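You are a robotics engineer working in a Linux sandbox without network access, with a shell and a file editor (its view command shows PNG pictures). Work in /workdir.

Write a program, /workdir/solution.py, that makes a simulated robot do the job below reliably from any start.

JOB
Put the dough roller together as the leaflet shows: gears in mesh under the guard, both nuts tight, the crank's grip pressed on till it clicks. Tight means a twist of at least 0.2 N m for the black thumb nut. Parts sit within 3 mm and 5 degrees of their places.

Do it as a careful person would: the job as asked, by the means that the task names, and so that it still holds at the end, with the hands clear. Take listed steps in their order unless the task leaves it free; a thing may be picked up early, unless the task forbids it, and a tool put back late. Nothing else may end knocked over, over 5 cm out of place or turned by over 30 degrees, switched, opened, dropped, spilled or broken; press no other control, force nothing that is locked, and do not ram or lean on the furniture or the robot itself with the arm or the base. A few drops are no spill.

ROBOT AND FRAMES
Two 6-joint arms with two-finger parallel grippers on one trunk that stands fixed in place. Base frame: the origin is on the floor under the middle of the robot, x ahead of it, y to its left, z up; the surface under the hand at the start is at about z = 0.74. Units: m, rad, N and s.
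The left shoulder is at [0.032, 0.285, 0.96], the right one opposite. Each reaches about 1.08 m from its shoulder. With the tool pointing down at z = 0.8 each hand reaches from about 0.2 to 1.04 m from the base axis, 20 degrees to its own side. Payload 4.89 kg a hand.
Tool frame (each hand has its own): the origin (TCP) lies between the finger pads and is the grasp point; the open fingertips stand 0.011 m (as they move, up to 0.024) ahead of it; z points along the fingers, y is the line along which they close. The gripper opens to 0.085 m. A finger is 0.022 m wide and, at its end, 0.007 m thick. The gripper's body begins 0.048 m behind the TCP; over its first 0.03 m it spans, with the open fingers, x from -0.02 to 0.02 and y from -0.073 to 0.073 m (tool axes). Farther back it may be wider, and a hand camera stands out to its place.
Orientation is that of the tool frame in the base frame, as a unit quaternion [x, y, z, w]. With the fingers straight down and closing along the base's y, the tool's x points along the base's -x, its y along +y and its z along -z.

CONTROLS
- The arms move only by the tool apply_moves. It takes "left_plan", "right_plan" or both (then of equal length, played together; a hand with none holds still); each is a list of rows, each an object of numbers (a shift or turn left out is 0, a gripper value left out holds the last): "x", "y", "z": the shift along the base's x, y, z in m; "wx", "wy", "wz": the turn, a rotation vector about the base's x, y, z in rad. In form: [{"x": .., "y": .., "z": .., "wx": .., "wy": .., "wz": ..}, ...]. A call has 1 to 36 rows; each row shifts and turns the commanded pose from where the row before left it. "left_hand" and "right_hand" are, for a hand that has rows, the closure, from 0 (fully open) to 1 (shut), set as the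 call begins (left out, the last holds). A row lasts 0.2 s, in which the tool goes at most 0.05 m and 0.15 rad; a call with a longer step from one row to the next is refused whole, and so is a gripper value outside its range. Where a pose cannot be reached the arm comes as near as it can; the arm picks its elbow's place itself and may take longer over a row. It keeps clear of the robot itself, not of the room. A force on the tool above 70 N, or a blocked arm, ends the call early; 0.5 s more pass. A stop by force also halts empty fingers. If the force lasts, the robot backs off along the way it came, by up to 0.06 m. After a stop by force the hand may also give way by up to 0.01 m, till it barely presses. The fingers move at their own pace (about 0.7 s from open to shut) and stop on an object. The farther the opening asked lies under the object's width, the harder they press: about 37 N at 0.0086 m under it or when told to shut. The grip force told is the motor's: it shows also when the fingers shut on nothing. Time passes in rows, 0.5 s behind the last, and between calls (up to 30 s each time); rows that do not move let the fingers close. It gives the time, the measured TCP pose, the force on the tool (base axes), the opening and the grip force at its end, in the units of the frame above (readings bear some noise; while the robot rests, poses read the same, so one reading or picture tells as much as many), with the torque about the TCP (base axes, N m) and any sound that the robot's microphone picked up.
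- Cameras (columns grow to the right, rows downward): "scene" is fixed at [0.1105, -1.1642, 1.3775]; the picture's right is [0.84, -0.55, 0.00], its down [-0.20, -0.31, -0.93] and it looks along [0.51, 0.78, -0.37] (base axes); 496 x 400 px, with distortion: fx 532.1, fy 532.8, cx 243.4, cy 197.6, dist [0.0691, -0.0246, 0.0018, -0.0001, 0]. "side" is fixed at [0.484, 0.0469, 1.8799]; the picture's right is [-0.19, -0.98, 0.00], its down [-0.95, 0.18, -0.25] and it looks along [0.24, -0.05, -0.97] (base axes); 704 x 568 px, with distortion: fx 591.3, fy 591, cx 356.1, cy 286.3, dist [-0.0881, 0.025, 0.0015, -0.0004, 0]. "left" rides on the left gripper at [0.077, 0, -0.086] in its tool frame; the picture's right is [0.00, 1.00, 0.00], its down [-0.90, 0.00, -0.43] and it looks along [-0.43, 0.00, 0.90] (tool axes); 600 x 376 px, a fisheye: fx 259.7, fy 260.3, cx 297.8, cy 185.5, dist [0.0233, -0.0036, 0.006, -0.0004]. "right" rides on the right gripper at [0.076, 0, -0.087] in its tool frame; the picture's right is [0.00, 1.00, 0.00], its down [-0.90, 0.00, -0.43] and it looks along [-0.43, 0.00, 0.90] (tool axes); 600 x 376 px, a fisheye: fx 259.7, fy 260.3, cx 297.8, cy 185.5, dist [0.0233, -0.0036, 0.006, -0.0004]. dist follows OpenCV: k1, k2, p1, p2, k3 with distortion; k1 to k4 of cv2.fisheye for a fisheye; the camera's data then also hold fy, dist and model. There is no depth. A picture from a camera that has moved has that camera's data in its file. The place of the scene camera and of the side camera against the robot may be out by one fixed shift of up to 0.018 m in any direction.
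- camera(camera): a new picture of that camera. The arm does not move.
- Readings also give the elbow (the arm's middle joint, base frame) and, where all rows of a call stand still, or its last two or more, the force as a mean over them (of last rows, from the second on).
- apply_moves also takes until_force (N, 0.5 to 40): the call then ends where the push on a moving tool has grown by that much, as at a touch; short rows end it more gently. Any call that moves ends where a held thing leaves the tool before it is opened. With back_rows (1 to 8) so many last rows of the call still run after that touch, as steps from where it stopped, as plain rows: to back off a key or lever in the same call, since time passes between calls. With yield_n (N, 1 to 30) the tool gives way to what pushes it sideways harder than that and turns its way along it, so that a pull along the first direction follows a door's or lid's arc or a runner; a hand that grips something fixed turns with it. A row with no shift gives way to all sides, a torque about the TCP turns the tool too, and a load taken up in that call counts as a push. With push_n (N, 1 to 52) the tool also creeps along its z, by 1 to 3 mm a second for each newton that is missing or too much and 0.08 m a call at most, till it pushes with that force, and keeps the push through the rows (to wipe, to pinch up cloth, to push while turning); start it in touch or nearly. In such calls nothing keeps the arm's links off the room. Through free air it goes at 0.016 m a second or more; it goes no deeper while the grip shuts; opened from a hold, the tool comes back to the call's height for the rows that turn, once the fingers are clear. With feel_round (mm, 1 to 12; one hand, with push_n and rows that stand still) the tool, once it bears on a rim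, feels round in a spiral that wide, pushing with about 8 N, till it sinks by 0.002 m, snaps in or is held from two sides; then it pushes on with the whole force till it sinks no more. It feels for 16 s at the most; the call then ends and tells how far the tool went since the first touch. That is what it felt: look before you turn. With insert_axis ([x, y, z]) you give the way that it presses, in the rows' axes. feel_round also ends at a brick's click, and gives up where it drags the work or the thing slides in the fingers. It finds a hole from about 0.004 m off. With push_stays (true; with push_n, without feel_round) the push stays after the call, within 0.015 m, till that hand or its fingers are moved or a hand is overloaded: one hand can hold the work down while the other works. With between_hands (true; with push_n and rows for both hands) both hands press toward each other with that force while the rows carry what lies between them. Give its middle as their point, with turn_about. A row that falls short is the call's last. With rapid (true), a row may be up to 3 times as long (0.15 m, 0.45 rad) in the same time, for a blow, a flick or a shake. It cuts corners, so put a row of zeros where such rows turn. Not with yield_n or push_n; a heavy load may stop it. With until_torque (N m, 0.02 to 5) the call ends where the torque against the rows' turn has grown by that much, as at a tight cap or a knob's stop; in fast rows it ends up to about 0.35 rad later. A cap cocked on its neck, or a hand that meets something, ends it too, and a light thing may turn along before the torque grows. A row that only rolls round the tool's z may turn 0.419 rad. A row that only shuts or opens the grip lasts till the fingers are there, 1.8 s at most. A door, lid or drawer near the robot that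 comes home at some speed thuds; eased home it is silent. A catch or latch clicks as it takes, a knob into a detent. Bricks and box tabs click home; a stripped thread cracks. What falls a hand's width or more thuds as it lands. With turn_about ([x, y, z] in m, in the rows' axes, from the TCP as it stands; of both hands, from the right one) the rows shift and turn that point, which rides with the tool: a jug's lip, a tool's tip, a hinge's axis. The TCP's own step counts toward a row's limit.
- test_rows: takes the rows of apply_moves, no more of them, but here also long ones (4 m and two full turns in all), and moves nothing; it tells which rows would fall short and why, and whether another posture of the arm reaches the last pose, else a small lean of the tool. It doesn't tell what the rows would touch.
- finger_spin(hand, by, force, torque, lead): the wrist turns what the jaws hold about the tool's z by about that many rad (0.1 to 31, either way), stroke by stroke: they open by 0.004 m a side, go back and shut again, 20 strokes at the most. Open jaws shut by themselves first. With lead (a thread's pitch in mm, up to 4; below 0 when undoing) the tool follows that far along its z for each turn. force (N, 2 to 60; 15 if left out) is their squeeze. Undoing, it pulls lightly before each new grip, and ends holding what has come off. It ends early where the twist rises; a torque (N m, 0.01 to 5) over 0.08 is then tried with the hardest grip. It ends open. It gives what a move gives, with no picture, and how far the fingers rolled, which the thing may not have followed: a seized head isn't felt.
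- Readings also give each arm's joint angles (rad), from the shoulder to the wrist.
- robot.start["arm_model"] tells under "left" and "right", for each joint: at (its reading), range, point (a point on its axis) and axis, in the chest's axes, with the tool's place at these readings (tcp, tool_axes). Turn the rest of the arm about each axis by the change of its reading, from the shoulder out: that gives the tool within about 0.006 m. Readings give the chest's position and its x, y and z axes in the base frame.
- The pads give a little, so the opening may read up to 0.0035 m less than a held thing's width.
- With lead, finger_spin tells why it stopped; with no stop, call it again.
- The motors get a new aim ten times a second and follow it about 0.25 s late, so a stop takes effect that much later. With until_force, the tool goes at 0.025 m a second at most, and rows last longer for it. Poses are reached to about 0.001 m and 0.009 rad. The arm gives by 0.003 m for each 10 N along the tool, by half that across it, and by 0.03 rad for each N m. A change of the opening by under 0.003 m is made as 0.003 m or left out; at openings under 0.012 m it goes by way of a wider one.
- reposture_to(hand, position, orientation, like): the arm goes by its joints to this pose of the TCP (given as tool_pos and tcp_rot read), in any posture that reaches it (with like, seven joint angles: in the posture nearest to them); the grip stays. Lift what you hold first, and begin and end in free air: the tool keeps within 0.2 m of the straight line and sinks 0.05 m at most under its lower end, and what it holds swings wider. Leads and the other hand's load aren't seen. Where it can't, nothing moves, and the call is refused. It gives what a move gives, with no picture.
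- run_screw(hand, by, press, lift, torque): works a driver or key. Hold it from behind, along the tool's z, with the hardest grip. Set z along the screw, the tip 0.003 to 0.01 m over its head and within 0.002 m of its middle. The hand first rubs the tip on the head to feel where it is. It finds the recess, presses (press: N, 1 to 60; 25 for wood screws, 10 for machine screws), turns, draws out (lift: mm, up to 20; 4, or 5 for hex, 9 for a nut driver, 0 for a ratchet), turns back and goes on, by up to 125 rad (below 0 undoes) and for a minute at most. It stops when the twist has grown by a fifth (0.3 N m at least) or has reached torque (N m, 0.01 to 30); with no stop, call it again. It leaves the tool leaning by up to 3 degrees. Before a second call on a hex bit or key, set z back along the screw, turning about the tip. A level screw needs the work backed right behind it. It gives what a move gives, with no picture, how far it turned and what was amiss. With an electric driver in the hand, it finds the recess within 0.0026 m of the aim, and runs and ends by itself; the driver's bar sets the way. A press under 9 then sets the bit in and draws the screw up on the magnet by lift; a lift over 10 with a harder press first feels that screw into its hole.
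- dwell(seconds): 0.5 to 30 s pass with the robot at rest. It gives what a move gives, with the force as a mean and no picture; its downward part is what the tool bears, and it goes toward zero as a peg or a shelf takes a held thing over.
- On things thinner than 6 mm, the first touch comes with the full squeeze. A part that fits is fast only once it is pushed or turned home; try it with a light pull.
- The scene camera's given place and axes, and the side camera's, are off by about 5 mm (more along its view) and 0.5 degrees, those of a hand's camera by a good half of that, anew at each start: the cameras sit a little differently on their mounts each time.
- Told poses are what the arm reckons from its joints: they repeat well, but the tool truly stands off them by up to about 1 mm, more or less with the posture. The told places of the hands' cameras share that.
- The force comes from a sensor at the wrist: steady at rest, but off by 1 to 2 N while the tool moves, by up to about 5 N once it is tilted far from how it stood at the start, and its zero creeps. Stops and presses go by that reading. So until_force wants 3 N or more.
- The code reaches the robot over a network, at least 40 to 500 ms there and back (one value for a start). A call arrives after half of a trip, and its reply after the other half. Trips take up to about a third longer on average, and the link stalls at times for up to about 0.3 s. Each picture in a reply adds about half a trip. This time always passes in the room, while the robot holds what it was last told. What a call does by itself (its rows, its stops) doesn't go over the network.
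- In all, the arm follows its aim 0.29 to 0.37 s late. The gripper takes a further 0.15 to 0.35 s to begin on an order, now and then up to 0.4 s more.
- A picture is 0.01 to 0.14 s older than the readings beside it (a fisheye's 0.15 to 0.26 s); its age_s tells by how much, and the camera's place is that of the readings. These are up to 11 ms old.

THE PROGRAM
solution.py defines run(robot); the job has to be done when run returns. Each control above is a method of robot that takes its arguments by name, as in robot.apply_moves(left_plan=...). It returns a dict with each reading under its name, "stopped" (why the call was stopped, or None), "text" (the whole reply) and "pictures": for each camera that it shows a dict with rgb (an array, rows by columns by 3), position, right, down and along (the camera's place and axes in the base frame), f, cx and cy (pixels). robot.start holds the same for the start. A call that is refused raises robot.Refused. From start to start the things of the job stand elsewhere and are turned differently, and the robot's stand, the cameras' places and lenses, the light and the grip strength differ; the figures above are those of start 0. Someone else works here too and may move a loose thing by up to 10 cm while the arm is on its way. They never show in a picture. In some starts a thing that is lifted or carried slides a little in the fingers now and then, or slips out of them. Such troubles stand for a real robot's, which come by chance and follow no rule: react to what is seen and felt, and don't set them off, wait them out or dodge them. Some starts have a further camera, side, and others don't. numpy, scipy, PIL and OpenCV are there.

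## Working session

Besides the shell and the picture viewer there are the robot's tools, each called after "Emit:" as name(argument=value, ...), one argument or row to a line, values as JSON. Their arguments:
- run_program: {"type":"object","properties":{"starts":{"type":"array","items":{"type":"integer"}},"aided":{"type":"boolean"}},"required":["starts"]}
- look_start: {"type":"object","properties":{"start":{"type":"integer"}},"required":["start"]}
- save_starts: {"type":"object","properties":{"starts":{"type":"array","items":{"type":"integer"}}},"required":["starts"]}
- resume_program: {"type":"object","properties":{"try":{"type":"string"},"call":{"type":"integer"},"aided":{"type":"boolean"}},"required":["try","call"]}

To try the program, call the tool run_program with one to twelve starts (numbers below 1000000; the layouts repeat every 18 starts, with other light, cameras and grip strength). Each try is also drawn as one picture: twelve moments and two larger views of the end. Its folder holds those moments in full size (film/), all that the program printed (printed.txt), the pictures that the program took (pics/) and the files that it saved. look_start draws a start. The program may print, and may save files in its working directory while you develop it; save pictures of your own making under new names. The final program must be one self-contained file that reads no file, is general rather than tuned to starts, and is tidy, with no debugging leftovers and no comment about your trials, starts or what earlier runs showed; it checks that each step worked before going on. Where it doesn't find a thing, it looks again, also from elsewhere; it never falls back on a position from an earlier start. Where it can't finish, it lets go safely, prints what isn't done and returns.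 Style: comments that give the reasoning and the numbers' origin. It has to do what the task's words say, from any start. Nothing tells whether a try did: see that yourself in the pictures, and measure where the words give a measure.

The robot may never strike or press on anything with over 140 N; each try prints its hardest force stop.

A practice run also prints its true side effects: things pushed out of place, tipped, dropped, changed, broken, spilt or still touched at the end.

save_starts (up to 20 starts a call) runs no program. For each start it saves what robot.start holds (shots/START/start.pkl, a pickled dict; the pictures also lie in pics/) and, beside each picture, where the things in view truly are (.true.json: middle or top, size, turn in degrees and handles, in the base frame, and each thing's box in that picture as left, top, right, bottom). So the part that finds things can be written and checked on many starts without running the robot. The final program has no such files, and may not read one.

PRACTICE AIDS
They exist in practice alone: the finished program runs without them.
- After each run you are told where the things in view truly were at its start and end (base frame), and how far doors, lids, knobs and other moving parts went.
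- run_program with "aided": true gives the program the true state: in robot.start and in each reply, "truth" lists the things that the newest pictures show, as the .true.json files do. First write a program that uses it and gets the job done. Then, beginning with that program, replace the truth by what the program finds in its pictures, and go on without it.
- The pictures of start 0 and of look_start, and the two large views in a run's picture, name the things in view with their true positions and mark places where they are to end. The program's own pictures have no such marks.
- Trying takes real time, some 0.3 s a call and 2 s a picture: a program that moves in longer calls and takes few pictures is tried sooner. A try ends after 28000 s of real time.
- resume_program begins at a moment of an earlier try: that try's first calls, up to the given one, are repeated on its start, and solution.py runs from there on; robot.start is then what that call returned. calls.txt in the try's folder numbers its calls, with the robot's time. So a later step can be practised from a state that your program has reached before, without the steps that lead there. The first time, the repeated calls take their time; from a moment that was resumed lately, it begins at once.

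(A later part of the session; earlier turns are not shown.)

```bash
cd /workdir && cat src/q_job.py
```

```text
# ---------------------------------------------------------------------------------------------
# The job
# ---------------------------------------------------------------------------------------------

class Job:
    ATTEMPTS = 12
    # The push (N) at which a loose fit counts as blocked or as seated. Parts slide in the fingers at 19 N.
    SEATING_FORCE = 8.0
    # Half as much again as the job asks for, as the wrist's reading errs by some hundredths (N m).
    NUT_TORQUE = 0.3
    # Push fits take up to 45 N, but the machine slides over the table at about 26 N unless it is held down.
    PRESSING_FORCE, HOLDING_FORCE = 50.0, 30.0
    # How far a part may be from its seat: what the job allows, less the error of the measurement.
    SEAT_DISTANCE, SEAT_ANGLE = 2.5 * MM, 4.0

    def __init__(self, robot):
        self.arms, self.world = Arms(robot), World()
        self.kinds, self.mover = self.world.kinds, Mover(self.arms, self.world)
        self.eyes = Eyes(self.arms, self.world, self.mover)
        self.handler = Handler(self.arms, self.world, self.mover, self.eyes)
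        self.places = leaflet_places(self.kinds)
        self.crank_place, self.grip_place = self.places[-2:]
        self.tight_nuts = []

    def fast(self, place):
        """Whether a part needs no more screwing or pressing. The grip is the only one that snaps."""
        if place is self.grip_place:
            return any("snap" in sound or "click" in sound for sound in self.arms.sounds)
        return place.kind is not self.kinds.nut or place in self.tight_nuts

    def undone(self):
        return [place.name + " (not fast)" * place.filled for place in self.places
                if not (place.filled and self.fast(place))]

    def work(self):
        self.prepare()
        self.persist(Siting(self.handler, self.places).arrange)
        for place in self.places:
            self.persist(self.do, place)
        self.persist(self.review)

    def finish(self):
        """Sets down what is still held, and takes the hands clear."""
        with contextlib.suppress(Setback):
            self.handler.empty_hands()
        for hand in HANDS:
            with contextlib.suppress(Setback):
                if self.handler.keeps(hand):
                    self.handler.let_go(hand)
                self.mover.park(hand)

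    def persist(self, step, *arguments):
        """Repeats a step after a setback, with empty hands and the frame measured anew."""
        used = 0
        while True:
            try:
                if used:
                    self.handler.empty_hands()
                    self.eyes.inspect(self.world.frame)
                return step(*arguments)
            except Setback as setback:
                used += setback.weight
                if used >= self.ATTEMPTS:
                    raise

    def prepare(self):
        for hand in HANDS:
            rise = max(0, Eyes.SURVEY_HEIGHT - self.arms.aim[hand][2, 3])
            self.arms.slide(hand, moved(self.arms.aim[hand], rise * EZ), 0.04)
        self.eyes.take_stock(self.eyes.get_bearings())

    def do(self, place):
        """One step of the leaflet, from wherever an earlier attempt has left it."""
        if place is self.grip_place and place.thing is not None:
            # The crank sits loosely on its hexagon, so a failed attempt with the grip may have taken it off.
            self.do(self.crank_place)
        hand = None if place.filled else self.fill(place)
        # The hand that has let go of a tall part sees it too steeply to tell how high it stands.
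        self.check(place, [self.mover.look(hand)] if hand and place.kind.shape.high[2] < 0.1 else [])
        if not self.fast(place):
            self.check(place, [self.mover.look(self.press_grip() if place is self.grip_place else self.tighten(place))])
        if not self.fast(place):
            if place.kind is self.kinds.nut:
                # So many turns would have taken it home: it is cocked or upside down, and has to come off.
                place.thing.seat, place.thing.fallen = None, True
            raise Setback(f"the {place.kind.name} is not fast")

    def review(self):
        """A last look at the parts that the top plate does not lock in."""
        views = self.eyes.views_of(self.world.frame, 3, 0.33, (40, 60))
        for place in self.places[[place.kind for place in self.places].index(self.kinds.guard):]:
            if place.filled:
                self.check(place, views, assurance=0.5)
            else:
                self.do(place)

    def start_of(self, thing, place):
        """The stop at which a part is taken. One that is stuck on its way in comes out the same way."""
        frame, items = self.world.frame.pose, self.world.items(thing)
        if thing is place.thing and place.engaged(frame):
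            return Stop(thing.kind, thing.pose, items, (place.way - place.offset(frame)) @ frame[:3, :3].T)
        return taking_stop(thing, items)

    def fill(self, place):
        """Brings a part to its place, setting it down and taking it anew if need be. Returns the last hand."""
        world = self.world
        self.arms.sounds.clear()
        if place is self.crank_place and not place.engaged(world.frame.pose):
            # The drive roller turns by some degrees as it settles into its seats.
            place.seat = crank_seat(self.eyes.hexagon_roll())
        if place.thing is None:
            goal = place.stop(world.frame.pose, world.items())
            place.thing = min((thing for thing in world.loose if thing.kind is place.kind),
                              key=lambda thing: plan_carries(self.start_of(thing, place), [goal])[0])
        thing = place.thing
        for _ in range(7):
            self.eyes.inspect(thing)
            start, goal = self.start_of(thing, place), place.stop(world.frame.pose, world.items(thing))
            carry = self.handler.plan(thing, start, goal)
            if carry is None:
                self.make_room(thing, place)
                continue
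            _, stop, h, j = carry
            self.handler.take(thing, start, h, j)
            if stop is goal:
                self.fit_in(place, HANDS[h], *goal.choice(h, j))
                return HANDS[h]
            self.handler.set_down(HANDS[h], stop)
        raise Setback(f"the {thing.kind.name} does not come to lie as it should")

    def make_room(self, thing, place):
        """Sets aside a loose part that bars this one's way to its place. If there is none, or none
        that can be set aside, the part itself is pushed to a more open spot."""
        world, frame = self.world, self.world.frame.pose
        spots = np.array([thing.middle, (frame @ place.seat)[:3, 3]])[:, :2]
        gaps = {other: np.linalg.norm(spots - other.middle[:2], axis=1).min() - other.kind.shape.radius
                for other in world.loose if other is not thing}
        near = [other for other in sorted(gaps, key=gaps.get) if gaps[other] < 0.2]
        room = Shape([box(-120, 120, -120, 120, 0, 100)], step=500)
        for count, other in enumerate(near, 1):
            items = world.items(thing, *near[:count])
            if self.handler.plan(thing, taking_stop(thing, items), place.stop(frame, items)):
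                if self.handler.set_aside(other, [(room, shift(x, y, FLOOR)) for x, y in spots]):
                    return
                break
        self.handler.nudge(thing)

    def fit_in(self, place, hand, target, play):
        """Lines the held part up by sight, puts it home and lets go."""
        # The variant of the seat, under the part's symmetry, that the plan chose.
        variant = inverse(self.world.frame.pose @ place.seat) @ target

        def tool_for(off, twist=offset()):
            seat = moved(twisted(place.seat, twist), off)
            return self.world.frame.pose @ seat @ variant @ inverse(self.mover.loads[hand][1])

        self.mover.go(hand, tool_for(place.way[0]))
        try:
            self.line_up(place, hand, functools.partial(tool_for, place.way[0]), tool_for(0))
            self.handler.guarded(hand, tool_for(place.way[1]))
            self.enter(place, hand, tool_for)
        except Setback:
            if self.handler.keeps(hand):
                self.mover.troubles.append(tool_for(0))
                self.back_out(place, hand)
            raise
        try:
            self.mover.park(OTHER[hand])
            if place.kind is self.kinds.nut:
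                self.screw(place, hand)
            if place is self.crank_place:
                self.hang_crank(hand)
        finally:
            self.handler.release(hand, play)
            place.thing.seat = inverse(self.world.frame.pose) @ place.thing.pose

    def back_out(self, place, hand):
        """Draws a held part straight off its place, far enough that no end of it stays caught if it has swung."""
        thing, in_hand = self.mover.loads[hand]
        frame, tool = self.world.frame.pose, self.arms.aim[hand]
        thing.pose = tool @ in_hand
        rest = max(place.way[0] @ place.out, place.way[-1] @ place.out + 0.025) - place.offset(frame) @ place.out
        self.arms.slide(hand, moved(tool, max(rest, 0) * frame[:3, :3] @ place.out), 0.005)

    def line_up(self, place, hand, wanted, home, twice=False):
        """Measures frame and part in one picture, and moves the tool to the pose that wanted() then gives.
        The other hand may look too; it keeps clear of this one's way home."""
        for count in range(3):
            view = self.mover.look(hand)
            self.eyes.locate_frame(view)
            self.eyes.locate_held(hand, view, home, twice and count == 0)
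            in_hand = self.mover.loads[hand][1]
            if gap_between(in_hand @ place.kind.grasps[self.handler.grasps[hand]], np.eye(4))[1] > 15:
                raise Setback(f"the {place.kind.name} has swung round in the fingers")
            if place is self.grip_place:
                self.follow_crank(view)
                if self.eyes.refutes(view, self.crank_place.thing):
                    raise Setback("the crank is not on its shaft")
            corners = apply(in_hand, place.kind.shape.corners)
            miss = np.abs(apply(wanted(), corners) - apply(view.tool, corners)).max()
            stopped = miss > 0.25 * MM and self.arms.settle(hand, wanted(), corners[:, 2].max())
            if stopped:
                raise Setback(stopped)
            if miss < 2 * MM:
                return

    def enter(self, place, hand, tool_for):
        """Feels the part in from the last point of its way. Where it is blocked, it looks from the
        side too, and then tries beside. Level fits lie across the own camera's view, so they always do."""
        for count, twist in enumerate(itertools.chain([offset()] * 2, itertools.islice(place.tries, 8))):
            self.line_up(place, hand, functools.partial(tool_for, place.way[-1], twist), tool_for(0),
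                         twice=count > 0 or place.out[2] < 0.5)
            self.arms.slide(hand, tool_for(-3 * MM * place.out, twist), 1 * MM, until_force=self.SEATING_FORCE)
            if not self.handler.holds(hand):
                raise Setback(f"the {place.kind.name} has slipped")
            # The arm gives under the push, and the stop leaves the tool where it barely presses.
            short = (self.arms.tool(hand) - tool_for(0, twist))[:3, 3] @ self.world.frame.pose[:3, :3] @ place.out
            L('  enter', twist[:4] * 1e3, round(short * 1e3, 1))  #DBG
            if short < place.rest + self.SEAT_DISTANCE:
                return
            # Somewhat farther back than before, as the part may have swung in the fingers.
            self.arms.slide(hand, tool_for(place.way[-1] + 0.01 * place.out, twist), 0.004)
        raise Setback(f"the {place.kind.name} does not go in")

    def screw(self, place, hand):
        """Runs a nut down its stud until it is tight. One call of the control makes up to five turns."""
        for _ in range(6):
            stopped = self.arms.call("finger_spin", [hand], hand=hand, by=31, lead=1.0, torque=self.NUT_TORQUE)
            L('  screw', (inverse(self.world.frame.pose @ place.seat) @ self.arms.tool(hand) @ self.mover.loads[hand][1])[:3, 3] * 1e3)  #DBG
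            if "rose to the torque" in str(stopped):
                self.tight_nuts.append(place)
            if stopped:
                break
        self.mover.loads[hand] = place.thing, inverse(self.arms.tool(hand)) @ self.world.frame.pose @ place.seat

    def tighten(self, place):
        """Goes on with a nut that is on its stud but not yet tight. Returns the hand."""
        nut = place.thing
        stop = Stop(nut.kind, nut.pose, self.world.items(nut), (), functools.partial(place.liking, self.world.frame.pose))
        cost, h, j = stop.cheapest()
        if not np.isfinite(cost):
            raise Setback("no hand can turn the nut")
        self.handler.take(nut, stop, h, j)
        try:
            self.screw(place, HANDS[h])
        finally:
            self.handler.release(HANDS[h], stop.choice(h, j)[1])
        return HANDS[h]

    def follow_crank(self, view):
        """Notes how the crank hangs, which sets the grip's place too. Returns its roll."""
        crank, grip = self.crank_place, self.grip_place
        roll = self.eyes.crank_roll(crank.thing, view)
        crank.seat, grip.seat = crank_seat(roll), crank_seat(roll) @ GRIP_ON_CRANK
        self.world.move(crank.thing, self.world.frame.pose @ crank.seat)
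        return roll

    def hang_crank(self, hand):
        """Turns the crank, and the rollers with it, until it hangs straight down as in the leaflet."""
        view = self.mover.look(hand)
        self.eyes.locate_frame(view)
        roll = self.follow_crank(view)
        crank, tool, axis = self.crank_place.thing, self.arms.aim[hand], self.world.frame.pose @ DRIVE_SEAT
        self.mover.loads[hand] = crank, inverse(view.tool) @ crank.pose
        if abs(roll) > 1.5:
            # The shaft rolls up its seat by some degrees before it slides, and would roll back by as much.
            beyond = -roll - 7 * np.sign(roll)
            turns = np.r_[np.linspace(0, beyond, 15), np.linspace(beyond, -roll, 4)]
            self.arms.follow({hand: [axis @ turn(EX, by) @ inverse(axis) @ tool for by in turns]})

    def check(self, place, views, assurance=0.0):
        """Makes sure that a part sits at its place. The views' evidence adds to the assurance
        that there already is: one clear view is enough, else more are taken from other sides."""
        thing, frame, expected = place.thing, self.world.frame, place.thing.seat
        allowed = self.SEAT_DISTANCE + (0 if self.fast(place) else place.rest)
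        views, sightings = list(views), [(0.0, expected)]
        for count in range(len(views) + 4):
            if count == len(views):
                views.append(self.eyes.view_of_fitted(thing, views))
            self.eyes.locate_frame(views[count])
            if place in (self.crank_place, self.grip_place):
                self.follow_crank(views[count])
            seat = thing.kind.nearest_turn(place.seat, expected)
            seats = [moved(seat, up * place.out) for up in np.arange(0, place.way[-1] @ place.out, 3 * MM)]
            quality = self.eyes.locate_fitted(thing, views[count], seats) / thing.kind.clarity
            distance, angle = thing.kind.misfit(thing.seat, place.seat)
            # A wrong pose still reaches a quality of about 0.3.
            if distance < allowed and angle < self.SEAT_ANGLE:
                assurance += max(0, quality - 0.3)
            else:
                assurance -= max(0, quality - 0.5)
                sightings.append((quality, thing.seat))
            if assurance > 0.6:
                return
            self.world.move(thing, frame.pose @ expected)
        quality, seat = max(sightings, key=lambda sighting: sighting[0])
        thing.pose, thing.seat, thing.fallen = frame.pose @ seat, None, quality < Eyes.SURE
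        raise Setback(f"the {thing.kind.name} does not sit at its place")

    def pressing_poses(self):
        """The hand that pushes on the grip, its tool pose, and the other hand's on the machine, or None."""
        frame, items, plans = self.world.frame.pose, self.world.items(), []
        for hand in HANDS:
            push = pressing_stop(frame, self.grip_place.thing.pose, items).shun(self.mover.wariness).only(hand)
            cost, _, j = push.cheapest()
            if np.isfinite(cost):
                tool = push.pose @ PUSH.grasps[j]
                hold = Stop(HOLD_DOWN, frame, items).shun(self.mover.wariness).only(OTHER[hand], joints_for(hand, tool))
                effort, _, k = hold.cheapest()
                plans.append((cost + min(effort, 10), hand, tool, frame @ HOLD_DOWN.grasps[k] if effort < 10 else None))
        if not plans:
            raise Setback("no hand can push on the grip")
        return min(plans, key=lambda plan: plan[0])[1:]

    @contextlib.contextmanager
    def holding_down(self, hand, tool):
        """For as long as this lasts, the hand's shut fingertips press the machine to the table."""
        self.arms.open_to(hand, 0)
        self.mover.go(hand, tool @ shift(z=-Stop.RUN_IN), alone=False)
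        try:
            self.handler.guarded(hand, tool)
            self.arms.follow({hand: [tool]}, rest=12, push_n=self.HOLDING_FORCE, push_stays=True)
            yield
        finally:
            self.handler.withdraw(hand, 0)
            self.arms.aim[hand] = self.arms.tool(hand)
            self.mover.park(hand)

    def press_grip(self):
        """Pushes on the grip's end with the shut fingertips, as their friction is too weak for
        the fit, in small steps until it has clicked. Returns the hand."""
        arms, inward = self.arms, self.world.frame.pose[:3, 0]
        hand, tool, hold = self.pressing_poses()
        before = moved(tool, -PUSH_RUN * inward)
        self.mover.park(OTHER[hand])
        arms.open_to(hand, 0)
        self.mover.go(hand, before @ shift(z=-Stop.RUN_IN))
        try:
            self.handler.guarded(hand, before)
            with contextlib.nullcontext() if hold is None else self.holding_down(OTHER[hand], hold):
                idle = arms.force(hand)
                arms.slide(hand, moved(tool, 0.016 * inward), 1.5 * MM, until_force=6)
                # Each step adds some 2.5 N. Two more follow the click, to take the grip fully home.
                # The tool gives way by 5 mm at most; if it goes farther, the machine slides.
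                touch, extra = arms.tool(hand), 2
                for _ in range(30):
                    L('  push', round((idle - arms.force(hand)) @ inward, 1), (arms.tool(hand) - tool)[:3, 3] @ self.world.frame.pose[:3, :3] * 1e3, arms.force(OTHER[hand]), self.fast(self.grip_place))  #DBG
                    extra -= self.fast(self.grip_place)
                    if (extra < 0 or (idle - arms.force(hand)) @ inward > self.PRESSING_FORCE
                            or (arms.tool(hand) - touch)[:3, 3] @ inward > 0.012):
                        break
                    arms.slide(hand, moved(arms.aim[hand], 1.2 * MM * inward))
                arms.slide(hand, before, 0.004)
        finally:
            arms.slide(hand, before, 0.004)
            self.handler.withdraw(hand, 0.05)
        return hand


def run(robot):
    job = Job(robot)
    try:
        job.work()
    except Setback as setback:
        print(f"Stopped: {setback}. Not done: {', '.join(job.undone()) or 'the last look at the whole'}.")
    else:
        print("The dough roller is put together.")
    finally:
        job.finish()
```

```bash
cd /workdir && cat src/f_kinds.py src/i_find.py
```

```text
class Kind:
    """A sort of thing: its shape, its colours, the ways it can lie, and its symmetries."""

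    def __init__(self, name, shape, colour, clarity, downs=(-EZ,), turns=(np.eye(4),), perch=None, gold_from=None):
        """clarity is the quality that judge() usually gives the real thing; downs holds the directions
        that can point down; perch is the height (mm) at which it lies on its board."""
        self.name, self.shape, self.clarity, self.turns = name, shape, clarity, np.array(turns)
        # Poses on a level surface, with the middle over the origin; the usual one comes first.
        self.rests = [self._resting(unit(down)) for down in downs]
        self.first_rest = self.rests[0] if perch is None else shift(*(-shape.middle[:2]), perch * MM)
        inner = self._inner_points()
        golden = inner[:, 0] > (np.inf if gold_from is None else gold_from * MM)
        self.patches = [(colour, inner[~golden])] + [("gold", inner[golden])] * bool(golden.any())
        # For each grasp, the part's width between the pads as they touch it and once they have shut on it.
        self.grasps, (self.widths, self.spans, self.grasp_costs) = np.zeros((0, 4, 4)), np.zeros((3, 0))
        self.spheres, self.flips = self._cover(), self._flips()

    def _resting(self, down):
        tilt = turn(unit(np.cross(down, -EZ)) if down[2] < 0.99 else EX, np.degrees(np.arccos(-down[2])))
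        x, y, _ = apply(tilt, self.shape.middle)
        return shift(-x, -y, -apply(tilt, self.shape.corners)[:, 2].min()) @ tilt

    def footing(self, T):
        """The height of the surface that the thing would rest on at T."""
        return apply(T, self.shape.corners)[:, 2].min()

    def nearest_turn(self, T, like):
        """T under the symmetry that brings it nearest to the other pose."""
        poses = T @ self.turns
        return poses[np.einsum("nij,ij->n", poses[:, :3, :3], like[:3, :3]).argmax()]

    def misfit(self, A, B):
        """Distance (m) and angle (degrees) between two poses; a round part's spin does not count."""
        middle = shift(*self.shape.middle)
        distance, angle = gap_between(self.nearest_turn(A, B) @ middle, B @ middle)
        if len(self.turns) > 4:
            axis = unit(twist_between(*self.turns[:2])[3:])
            angle = np.degrees(np.arccos(min(1, (A[:3, :3] @ axis) @ (B[:3, :3] @ axis))))
        return distance, angle

    def alike(self, A, B):
        distance, angle = gap_between(self.nearest_turn(A, B), B)
        return distance < 6 * MM and angle < 20

    def _flips(self):
        """The half turns that leave the thing's box in place, or its main body, and so are easily overlooked."""
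        flips, centres = [np.eye(4)], (self.shape.middle, self.shape.boxes[0][0])
        for centre, axis in itertools.product(centres, np.eye(3)):
            flip = shift(*centre) @ turn(axis, 180) @ shift(*-centre)
            if (np.linalg.norm(centre - self.shape.middle) < 3 * MM
                    and all(distance > 2 * MM or angle > 20 for distance, angle in (self.misfit(flip, T) for T in flips))):
                flips.append(flip)
        return np.reshape(flips[1:], (-1, 4, 4))

    def _inner_points(self):
        """Points spread through the solids: wherever they are seen from, they show the surface."""
        random = np.random.default_rng(0)
        total = sum(np.prod(half) for _, half in self.shape.boxes)
        points = np.concatenate([middle + half * random.uniform(-0.8, 0.8, (int(150 * np.prod(half) / total), 3))
                                 for middle, half in self.shape.boxes])
        return points[self.shape.distance(points) < 0]

    def _cover(self):
        """Small spheres over the surface, by which a carried thing is kept clear of the others."""
        points = np.r_[self.shape.corners, self.shape.edges[:, :3], self.shape.outline(np.ones(3))[0]]
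        cell = max(0.008, self.shape.radius / 6)
        points = points[np.unique(np.round(points / cell), axis=0, return_index=True)[1]]
        return np.c_[points, np.full(len(points), 2 * MM)]

    def pinch(self, point, across, width, bites, toward=-EZ, leans=range(-180, 180, 15), cost=0.0, span=None):
        """Adds the grasps that close across the given direction on a point (mm), with the fingertips
        each of the bites (mm) past it, leaning every way that leaves the hand clear of the part."""
        body = Obstacles([(self.shape, np.eye(4))], room=False)
        spheres = hand_spheres((width + 10) * MM)
        for lean, bite, side in itertools.product(leans, bites, (1, -1)):
            z = apply(turn(across, lean), toward)
            tcp = np.array(point) * MM + z * (bite * MM - finger_lead(width * MM))
            grasp = pose(axes_from(z, side * np.array(across)), tcp)
            if body.clearance(placed(grasp, spheres)) > 0.5 * MM or self.name.endswith("roller"):
                self.grasps = np.r_[self.grasps, [grasp]]
                self.widths, self.spans = np.r_[self.widths, width * MM], np.r_[self.spans, (span or width) * MM]
                self.grasp_costs = np.r_[self.grasp_costs, cost + 0.12 * (max(bites) - bite)]

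    def pinch_askew(self):
        """Adds grasps across a block's corners, for one that has fallen where the hand cannot be set
        square to it. It turns between the pads, so these only serve to take it to a free spot."""
        size = np.ptp(self.shape.corners, axis=0) / MM
        for axis, angle in itertools.product(np.r_[np.eye(3), -np.eye(3)], (30, 60, 120, 150)):
            across = apply(turn(axis, angle), np.roll(axis, 1))
            self.pinch(self.shape.middle / MM, across, round(np.abs(across) @ size), [2], axis, range(-60, 61, 20),
                       cost=10, span=size.min())


def spun(axis, count):
    return [turn(axis, 360 * k / count) for k in range(count)]


class Kinds:
    """All kinds. Grasp widths are the measured sizes; bites keep the fingertips off the neighbours."""

    def __init__(self):
        sides = (-EZ, EX, EY, EZ)
        self.frame = Kind("frame", frame_shape(), "blue", 0.6)
        self.leaflet = Kind("leaflet", leaflet_shape(), "pale", 0.35)
        self.leaflet.patches.append(("blue", MM * np.array([on_leaflet(y, z) for y, z in LEAFLET_BLUES])))
        self.rack = Kind("rollers' rack", rack_shape(), "wood", 0.4)
        self.board = Kind("plate's board", plate_board_shape(), "wood", 0.4)
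        # On the table a roller lies on its gear and its body's far end, at a slope of 0.9 degrees.
        lying = [(-0.016, 0, -1)]
        self.drive = Kind("drive roller", roller_shape(True), "pale", 0.4, lying, spun(EX, 6), 28.8, gold_from=96)
        self.top = Kind("top roller", roller_shape(False), "pale", 0.4, lying, spun(EX, 12), 28.8, gold_from=96)
        self.bronze = Kind("bronze block", block_shape(35.4, 22.8), "gold", 0.48, sides, spun(EZ, 2))
        self.keeper = Kind("keeper", block_shape(25), "dark", 0.5, sides[:3],
                           spun(EZ, 2) + [shift(z=25 * MM) @ turn(axis, 180) for axis in (EX, EY)])
        self.guard = Kind("guard", guard_shape(), "red", 0.68, (-EZ, -EX, EX, EY, -EY))
        self.plate = Kind("top plate", plate_shape(), "pale", 0.72, turns=spun(EZ, 2), perch=15.5)
        self.nut = Kind("thumb nut", nut_shape(), "dark", 0.72, (-EZ, EZ, EX), spun(EZ, 24))
        self.table = Kind("dough table", dough_table_shape(), "pale", 0.56, (-EZ, EY, EZ, EX), spun(EZ, 2))
        self.crank = Kind("crank", crank_shape(), "pale", 0.56, (-EZ, (0.044, 1, 0), (0.044, -1, 0)))
        # The grip lies on its cone, whose flank slopes by 2.5 in 32.
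        self.grip = Kind("crank grip", grip_shape(), "brown", 0.7, ((32, 0, -2.5), -EZ, EZ), spun(EZ, 24))
        self._add_grasps()
        # The loose parts and their numbers, the plainest first: each one found is ruled out for the next.
        # Both rollers are looked for as the short one.
        self.stock = [(self.guard, 1), (self.plate, 1), (self.top, 2), (self.table, 2), (self.bronze, 2),
                      (self.grip, 1), (self.nut, 2), (self.keeper, 2), (self.crank, 1)]
        self.fixtures = self.frame, self.leaflet, self.rack, self.board

    def _add_grasps(self):
        for s in (1, -1):
            self.frame.pinch((s * POST_X, s * STUD_Y, 150), EX, 13.2, [14], leans=range(-40, 41, 10))
        for roller, roll in itertools.product((self.drive, self.top), np.arange(-30, 31, 7.5)):
            # The gear draws the centre of mass about 12 mm toward its end.
            roller.pinch((12, 0, 0), turn(EX, roll)[:3, 1], 33.8, [9], -turn(EX, roll)[:3, 2], range(-45, 46, 15))
        for block, height in ((self.bronze, 35.4), (self.keeper, 25)):
            block.pinch((0, 0, height - 6), EX, 20.9, [1, 3, 6, 10], leans=range(-60, 61, 15))
            block.pinch((0, 0, height / 2), EX, 20.9, [3, 8], cost=1)
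            block.pinch((0, 0, height / 2), EY, 34.3, [0, 5], cost=1)
            block.pinch((0, 0, height / 2), EZ, height, [-3, 5], toward=EX, cost=2)
            block.pinch_askew()
        self.guard.pinch((0, 0, 134), EY, 54.8, [0, 6, 12], leans=range(-90, 91, 15))
        self.guard.pinch((0, 0, 80), EY, 54.8, [2, 6], cost=1)
        self.guard.pinch((0, 0, 134), EX, 21, [6, 12], leans=range(-90, 91, 15), cost=2)
        self.plate.pinch((0, 0, 4), EY, 56, [0, 2.5, 5, 8], leans=range(-45, 46, 15))
        self.nut.pinch((0, 0, 9.7), EY, 25.9, [0, 2.5, 5])
        self.nut.pinch((0, 0, 7.2), EZ, 14.4, [4], toward=EX, leans=[0], cost=2)
        for x in (-66.9, 66.9):
            self.table.pinch((x, 0, 108), EX, 4, [2, 5, 8], leans=range(-45, 46, 15))
            for y in (-17, 17):
                self.table.pinch((x, y, 60), EX, 4, [8], cost=2)
        self.crank.pinch((0, 0, 13), EY, 23.9, [1, 4, 8, 11], leans=range(-60, 61, 15))
        self.crank.pinch((CRANK_THROW, 0, 28), EX, 8, [1, 5], cost=2)
        self.grip.pinch((0, 0, 38), EY, 22.9, [3, 6, 9])


# ---------------------------------------------------------------------------------------------
# Finding things by outline and colour
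# ---------------------------------------------------------------------------------------------

def ramp(value, zero, one):
    return np.clip((value - zero) / (one - zero), 0, 1)


def colour_match(colour, rgb, table):
    """How well pixels match a colour, from 0 to 1. Colours are logarithms of ratios to the table's
    own, which takes out exposure and cast; the bounds enclose what the parts were seen to span."""
    red, light, blue = np.moveaxis(np.log(rgb + 8) - np.log(table + 8), -1, 0)
    red, blue = red - light, blue - light
    cool = blue - red
    if colour == "blue":
        return ramp(cool, 0.25, 0.5)
    if colour == "red":
        return ramp(red, 0.22, 0.38) * ramp(blue, -0.35, -0.2)
    if colour == "gold":
        return ramp(blue, -0.12, -0.3) * ramp(light, 0.1, -0.1)
    if colour == "brown":
        return ramp(red, 0.04, 0.13) * ramp(red, 0.5, 0.38) * ramp(blue, -0.32, -0.2) * ramp(light, -0.25, -0.5)
    if colour == "dark":
        return ramp(light, -0.2, -0.5) * ramp(cool, -0.05, 0.05) * ramp(cool, 0.5, 0.35)
    if colour == "table":
        return ramp(np.abs(cool), 0.11, 0.05) * ramp(light, -0.5, -0.3)
    if colour == "wood":
        return ramp(cool, -0.06, -0.16) * ramp(light, -0.7, -0.4)
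    # Steel and white plastic are just a little cooler than the table, or blown out.
    cooler = np.maximum(ramp(cool, -0.03, 0.08), 0.7 * ramp(rgb.min(-1), 235, 250))
    return cooler * ramp(cool, 0.45, 0.3) * ramp(light, -1.0, -0.6)


class Overhead:
    """What the views show on level planes, as if seen from straight above, in cells of 3 mm."""

    CELL, LAYER, DIRECTIONS = 3 * MM, 8 * MM, 8

    def __init__(self, views, floor, low, high):
        self.views, self.floor, self.low = views, floor, np.array(low)
        self.size = 8 * np.ceil((np.array(high) - low) / self.CELL / 8).astype(int)
        self.maps = {}

    def _warp(self, view, layer):
        """The view's pixels under each cell and their weights, worked out for every eighth cell."""
        x, y = np.meshgrid(*(self.low[k] + self.CELL * (np.arange(0, self.size[k], 8) + 3.5) for k in (0, 1)),
                           indexing="ij")
        points = np.stack([x, y, 0 * x + self.floor + layer * self.LAYER], -1)
        sight = points - view.camera[:3, 3]
        slant = (sight[..., :2] ** 2).sum(-1) / sight[..., 2] ** 2
        weight = view.worth * np.exp(-slant) / (sight ** 2).sum(-1) * (sight @ view.camera[:3, 2] > 0)
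        pixels, weight = (cv2.resize(a.astype(np.float32), tuple(map(int, self.size[::-1])))
                          for a in (view.project(points), weight))
        return pixels, weight * cv2.remap(view.open_pixels, pixels, None, cv2.INTER_NEAREST)

    def _blend(self, layer, measure):
        total, weights = 0, 1e-3
        for view in self.views:
            pixels, weight = self._warp(view, layer)
            if weight.max() > 0:
                total, weights = total + measure(view, pixels) * weight[..., None], weights + weight
        return total / weights[..., None] if np.ndim(total) else np.zeros((*self.size, 2), np.float32)

    @staticmethod
    def _edge_field(view, pixels):
        """Gradients with doubled angles, so that both signs agree, and with their length capped."""
        flat = cv2.remap(view.smooth, pixels, None, cv2.INTER_LINEAR)
        dx, dy = cv2.Sobel(flat, -1, 0, 1, scale=0.125), cv2.Sobel(flat, -1, 1, 0, scale=0.125)
        xx, yy, xy = (cv2.transform(p, np.ones((1, 3))) for p in (dx * dx, dy * dy, dx * dy))
        return np.dstack([xx - yy, 2 * xy]) / (xx + yy + 10.0 ** 2)[..., None]

    def evidence(self, layer, channel):
        """A map, from 0 to 255, of a colour (by name) or of edges (by their normal's direction)."""
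        if (layer, channel) not in self.maps:
            if isinstance(channel, str):
                found = {channel: self._blend(layer, lambda view, pixels: cv2.remap(
                    view.colour(channel), pixels, None, cv2.INTER_LINEAR)[..., None])[..., 0]}
            else:
                field = self._blend(layer, self._edge_field)
                found = {k: 255 * cv2.dilate(field @ np.float32([np.cos(a), np.sin(a)]), np.ones((3, 3)))
                         for k, a in enumerate(np.arange(self.DIRECTIONS) * 2 * np.pi / self.DIRECTIONS)}
            self.maps.update({(layer, k): np.clip(v, 0, 255).astype(np.uint8) for k, v in found.items()})
        return self.maps[layer, channel]

    def _mean_evidence(self, points, channels):
        """For each cell, the mean evidence at these points, taken from that cell."""
        total = np.zeros(self.size, np.uint16)
        for (i, j), z, channel in zip(np.round(points[:, :2] / self.CELL).astype(int), points[:, 2], channels):
            rows, columns = self.size
            source = self.evidence(int(round(z / self.LAYER)), channel)
            total[max(-i, 0):rows - max(i, 0), max(-j, 0):columns - max(j, 0)] += \
                source[max(i, 0):rows - max(-i, 0), max(j, 0):columns - max(-j, 0)]
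        return total * np.float32(1 / 255 / len(points))

    def proposals(self, kind, rest, count, free):
        """The likeliest poses of a kind that lies this way, at cells whose middles pass free()."""
        eye = apply(inverse(rest), 0.7 * EZ)
        points, tangents = kind.shape.outline(eye)
        level = (np.abs(tangents @ rest[2, :3]) < 0.3) & ~kind.shape.hides(eye, points)
        points, tangents = (some(a[level], 60) for a in (points, tangents))
        patches = [(colour, apply(rest, some(inner, 20))) for colour, inner in kind.patches]
        for _, inner in patches:
            inner[:, 2] = np.round(inner[:, 2] / self.LAYER / 2) * self.LAYER * 2
        # Turns in steps that move the farthest point by two cells.
        span = np.linalg.norm(apply(rest, points)[:, :2], axis=1).max()
        best, best_yaw = np.zeros(self.size, np.float32), np.zeros(self.size, np.float32)
        for yaw in np.linspace(0, 360, max(24, int(np.pi * span / self.CELL)), endpoint=False):
            T = turn(EZ, yaw) @ rest
            along = tangents @ T[:3, :3].T
            normals = np.round(np.arctan2(along[:, 0], -along[:, 1]) / np.pi * self.DIRECTIONS).astype(int)
            score = self._mean_evidence(apply(T, points), (normals % self.DIRECTIONS).tolist())
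            for colour, inner in patches:
                score *= 0.15 + self._mean_evidence(apply(turn(EZ, yaw), inner), [colour] * len(inner))
            best_yaw[score > best] = yaw
            best = np.maximum(best, score)
        # Likenesses in the leaflet's print or on the next table have none of our table round them.
        around = (span + 0.02) * np.array([T[:3, 0] for T in spun(EZ, 16)])
        best *= 0.3 + 0.7 * ramp(self._mean_evidence(around, ["table"] * 16), 0.1, 0.45)
        cells = np.argwhere((best == cv2.dilate(best, np.ones((7, 7)))) & (best > 0.05))
        cells = cells[np.argsort(-best[tuple(cells.T)])][:400]
        spots = np.c_[self.low + cells * self.CELL, np.full(len(cells), self.floor)]
        keep = free(spots + apply(rest, kind.shape.middle))
        return [(best[i, j], shift(*spot) @ turn(EZ, best_yaw[i, j]) @ rest)
                for (i, j), spot in zip(cells[keep][:count], spots[keep])]


def some(rows, count):
    return rows[np.linspace(0, len(rows) - 1, min(count, len(rows))).astype(int)]


def best_views(kind, T, views, others, count):
    """The views that show the most of a thing, and the largest."""
    points = apply(T, some(kind.patches[0][1], 20))
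    worth = [view.worth * view.pixels_per_metre(points.mean(0)) ** 2 * view.free(points, others).mean()
             for view in views]
    return [views[k] for k in np.argsort(worth)[::-1][:count] if worth[k] > 0.1 * max(worth)]


def judge(kind, T, views, others):
    """How well the views bear out a kind at T, from 0 to 1, and the weight of the evidence.

    The weight grows with each edge sample that is found and shrinks with each that is missing,
    so it tells between two poses that look much alike."""
    support = np.concatenate([np.zeros(0)] + [edge_support(kind.shape, T, view, others)[0] for view in views])
    shares = []
    for colour, points in kind.patches:
        points = apply(T, points)
        matches = [view.sample(view.colour(colour), view.project(points[free])[None])[0] / 255
                   for view in views for free in [view.free(points, others)] if free.any()]
        shares += [np.concatenate(matches).mean()] if matches else []
    if len(support) < 8:
        return 0.0, -1e3
    return support.mean() * np.sqrt(min(shares, default=1)), (support - 0.4).sum()


def credit(kind, T, view, others):
    """A score that tells between the ways in which a thing may lie. Each cell of the picture counts
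    once: for the pose if it shows the edge or the colour that it should, else against it."""
    support, pixels = edge_support(kind.shape, T, view, others)
    cells, numbers = np.unique(np.round(pixels / view.CELL), axis=0, return_inverse=True)
    best = np.zeros(len(cells))
    np.maximum.at(best, numbers.ravel(), support)
    colour, camera = kind.patches[0][0], inverse(T) @ view.camera
    # Pale parts are too like the table for their outline to tell anything.
    if colour == "pale":
        return (best - 0.4).sum()
    pixels, rays = view.cells
    depths = kind.shape.entry(camera[:3, 3], apply(camera, rays), 0)
    shown = depths < 1
    shown[shown] = view.free(apply(view.camera, rays[shown] * (depths[shown, None] - MM)), others)
    return (best - 0.4).sum() + (view.colour(colour)[tuple(pixels[shown].T)] / 255 - 0.5).sum()


def flipped(kind, T, rests):
    """The other ways in which a thing could lie in the same box, of those that are allowed."""
    for flip in kind.flips:
        for S, rest in itertools.product(kind.turns, rests):
            # The turn from the resting pose has to be one about the vertical, or nearly.
            tip = T @ flip @ S @ inverse(rest)
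            if tip[2, 2] > np.cos(np.radians(12)):
                x, y, _ = apply(T, kind.shape.middle)
                yield pose(levelled(tip)[:3, :3], (x, y, kind.footing(T) - kind.footing(rest))) @ rest
                break


def refine(kind, T, views, others, off, rests=(), askew=0.15, lead=0.0):
    """Fits a thing that lies within off (mm) of T and within askew (mm and degrees) of its height
    and level, also the other ways round (those that rests allow, if it lies flat), over which earlier
    views give T a lead in credit. Returns the best pose, its quality and its lead."""
    give = (off, off, askew, askew, askew, 8)
    reaches = [reach for reach in (12, 8, 5, 3) if reach <= off] + [2, 1]
    T = fit(kind.shape, T, views, others, give, reaches)
    flips = T @ kind.flips if askew > 1 else flipped(kind, T, rests)
    rivals = [T] + [fit(kind.shape, U, views, others, give, reaches[-3:]) for U in flips]
    if len(rivals) > 1:
        # A pose that reaches into something by more than the error of the views is the less likely.
        credits = np.array([sum(credit(kind, U, view, others) for view in views) + lead * (U is T)
                            - 60 * ramp(sunk(apply(U, kind.spheres[:, :3]), others), 2 * MM, 5 * MM) for U in rivals])
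        T, lead = rivals[credits.argmax()], np.diff(np.sort(credits))[-1]
    return T, judge(kind, T, views, others)[0], lead


def fit_roll(kind, T, views, others, rolls):
    """A roller's pose, turned about its axis as its teeth show; the fit starts from each of the rolls."""
    rivals = [fit(kind.shape, T @ turn(EX, roll), views, others, (0.5, 0.3, 0.3, 5, 0.2, 0.2), (1.5, 1, 0.7),
                  T[:3, :3]) for roll in rolls]
    return max(rivals, key=lambda U: judge(kind, U, views, others)[1])


def calibrate(shape, T, views, others, mounts):
    """Fits the frame's pose and both cameras' mounts to many views of it; returns the pose.

    Each view may also be off by itself a little, as the told tool pose is by up to 1 mm."""
    sizes = [(8, 8, 0.3, 0.03, 0.03, 3)] + [(4, 4, 4, 0.3, 0.3, 0.3)] * 2 + [(0.4, 0.4, 0.4, 0.04, 0.04, 0.04)] * len(views)
    prior = (1.5 / (np.array(sizes) * np.repeat([MM, np.pi / 180], 3))).ravel() ** 2
    total = np.zeros(len(prior))
    for count, reach in enumerate((9, 7, 5, 4, 3, 2, 2, 2)):
        if count % 3 == 0:
            edges = [view.visible_edges(shape, T, others) for view in views]
        blocks = []
        for k, (view, samples) in enumerate(zip(views, edges)):
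            if len(samples[0]):
                points, rates, offsets, strength = view.edge_terms(T, samples, reach)
                rows = np.zeros((len(points), len(sizes), 6))
                rows[:, 0] = twist_rows(points, rates, T[:3, 3])
                rows[:, 1 + HANDS.index(view.name)] = rows[:, 3 + k] = \
                    -twist_rows(points, rates, view.camera[:3, 3]) @ np.kron(np.eye(2), view.camera[:3, :3])
                blocks.append(np.c_[rows.reshape(len(points), -1), offsets, strength])
        terms = np.concatenate(blocks)
        step, _ = robust_step(terms[:, :-2], *terms[:, -2:].T, max(0.5, reach / 3), prior, -total)
        total += step
        frame_step, *steps = step.reshape(-1, 6)
        T = twisted(T, frame_step)
        for hand, twist in zip(HANDS, steps):
            mounts[hand] = mounts[hand] @ twisted(np.eye(4), twist)
        for view, twist in zip(views, steps[2:]):
            view.slack = view.slack @ twisted(np.eye(4), twist)
    return T
```

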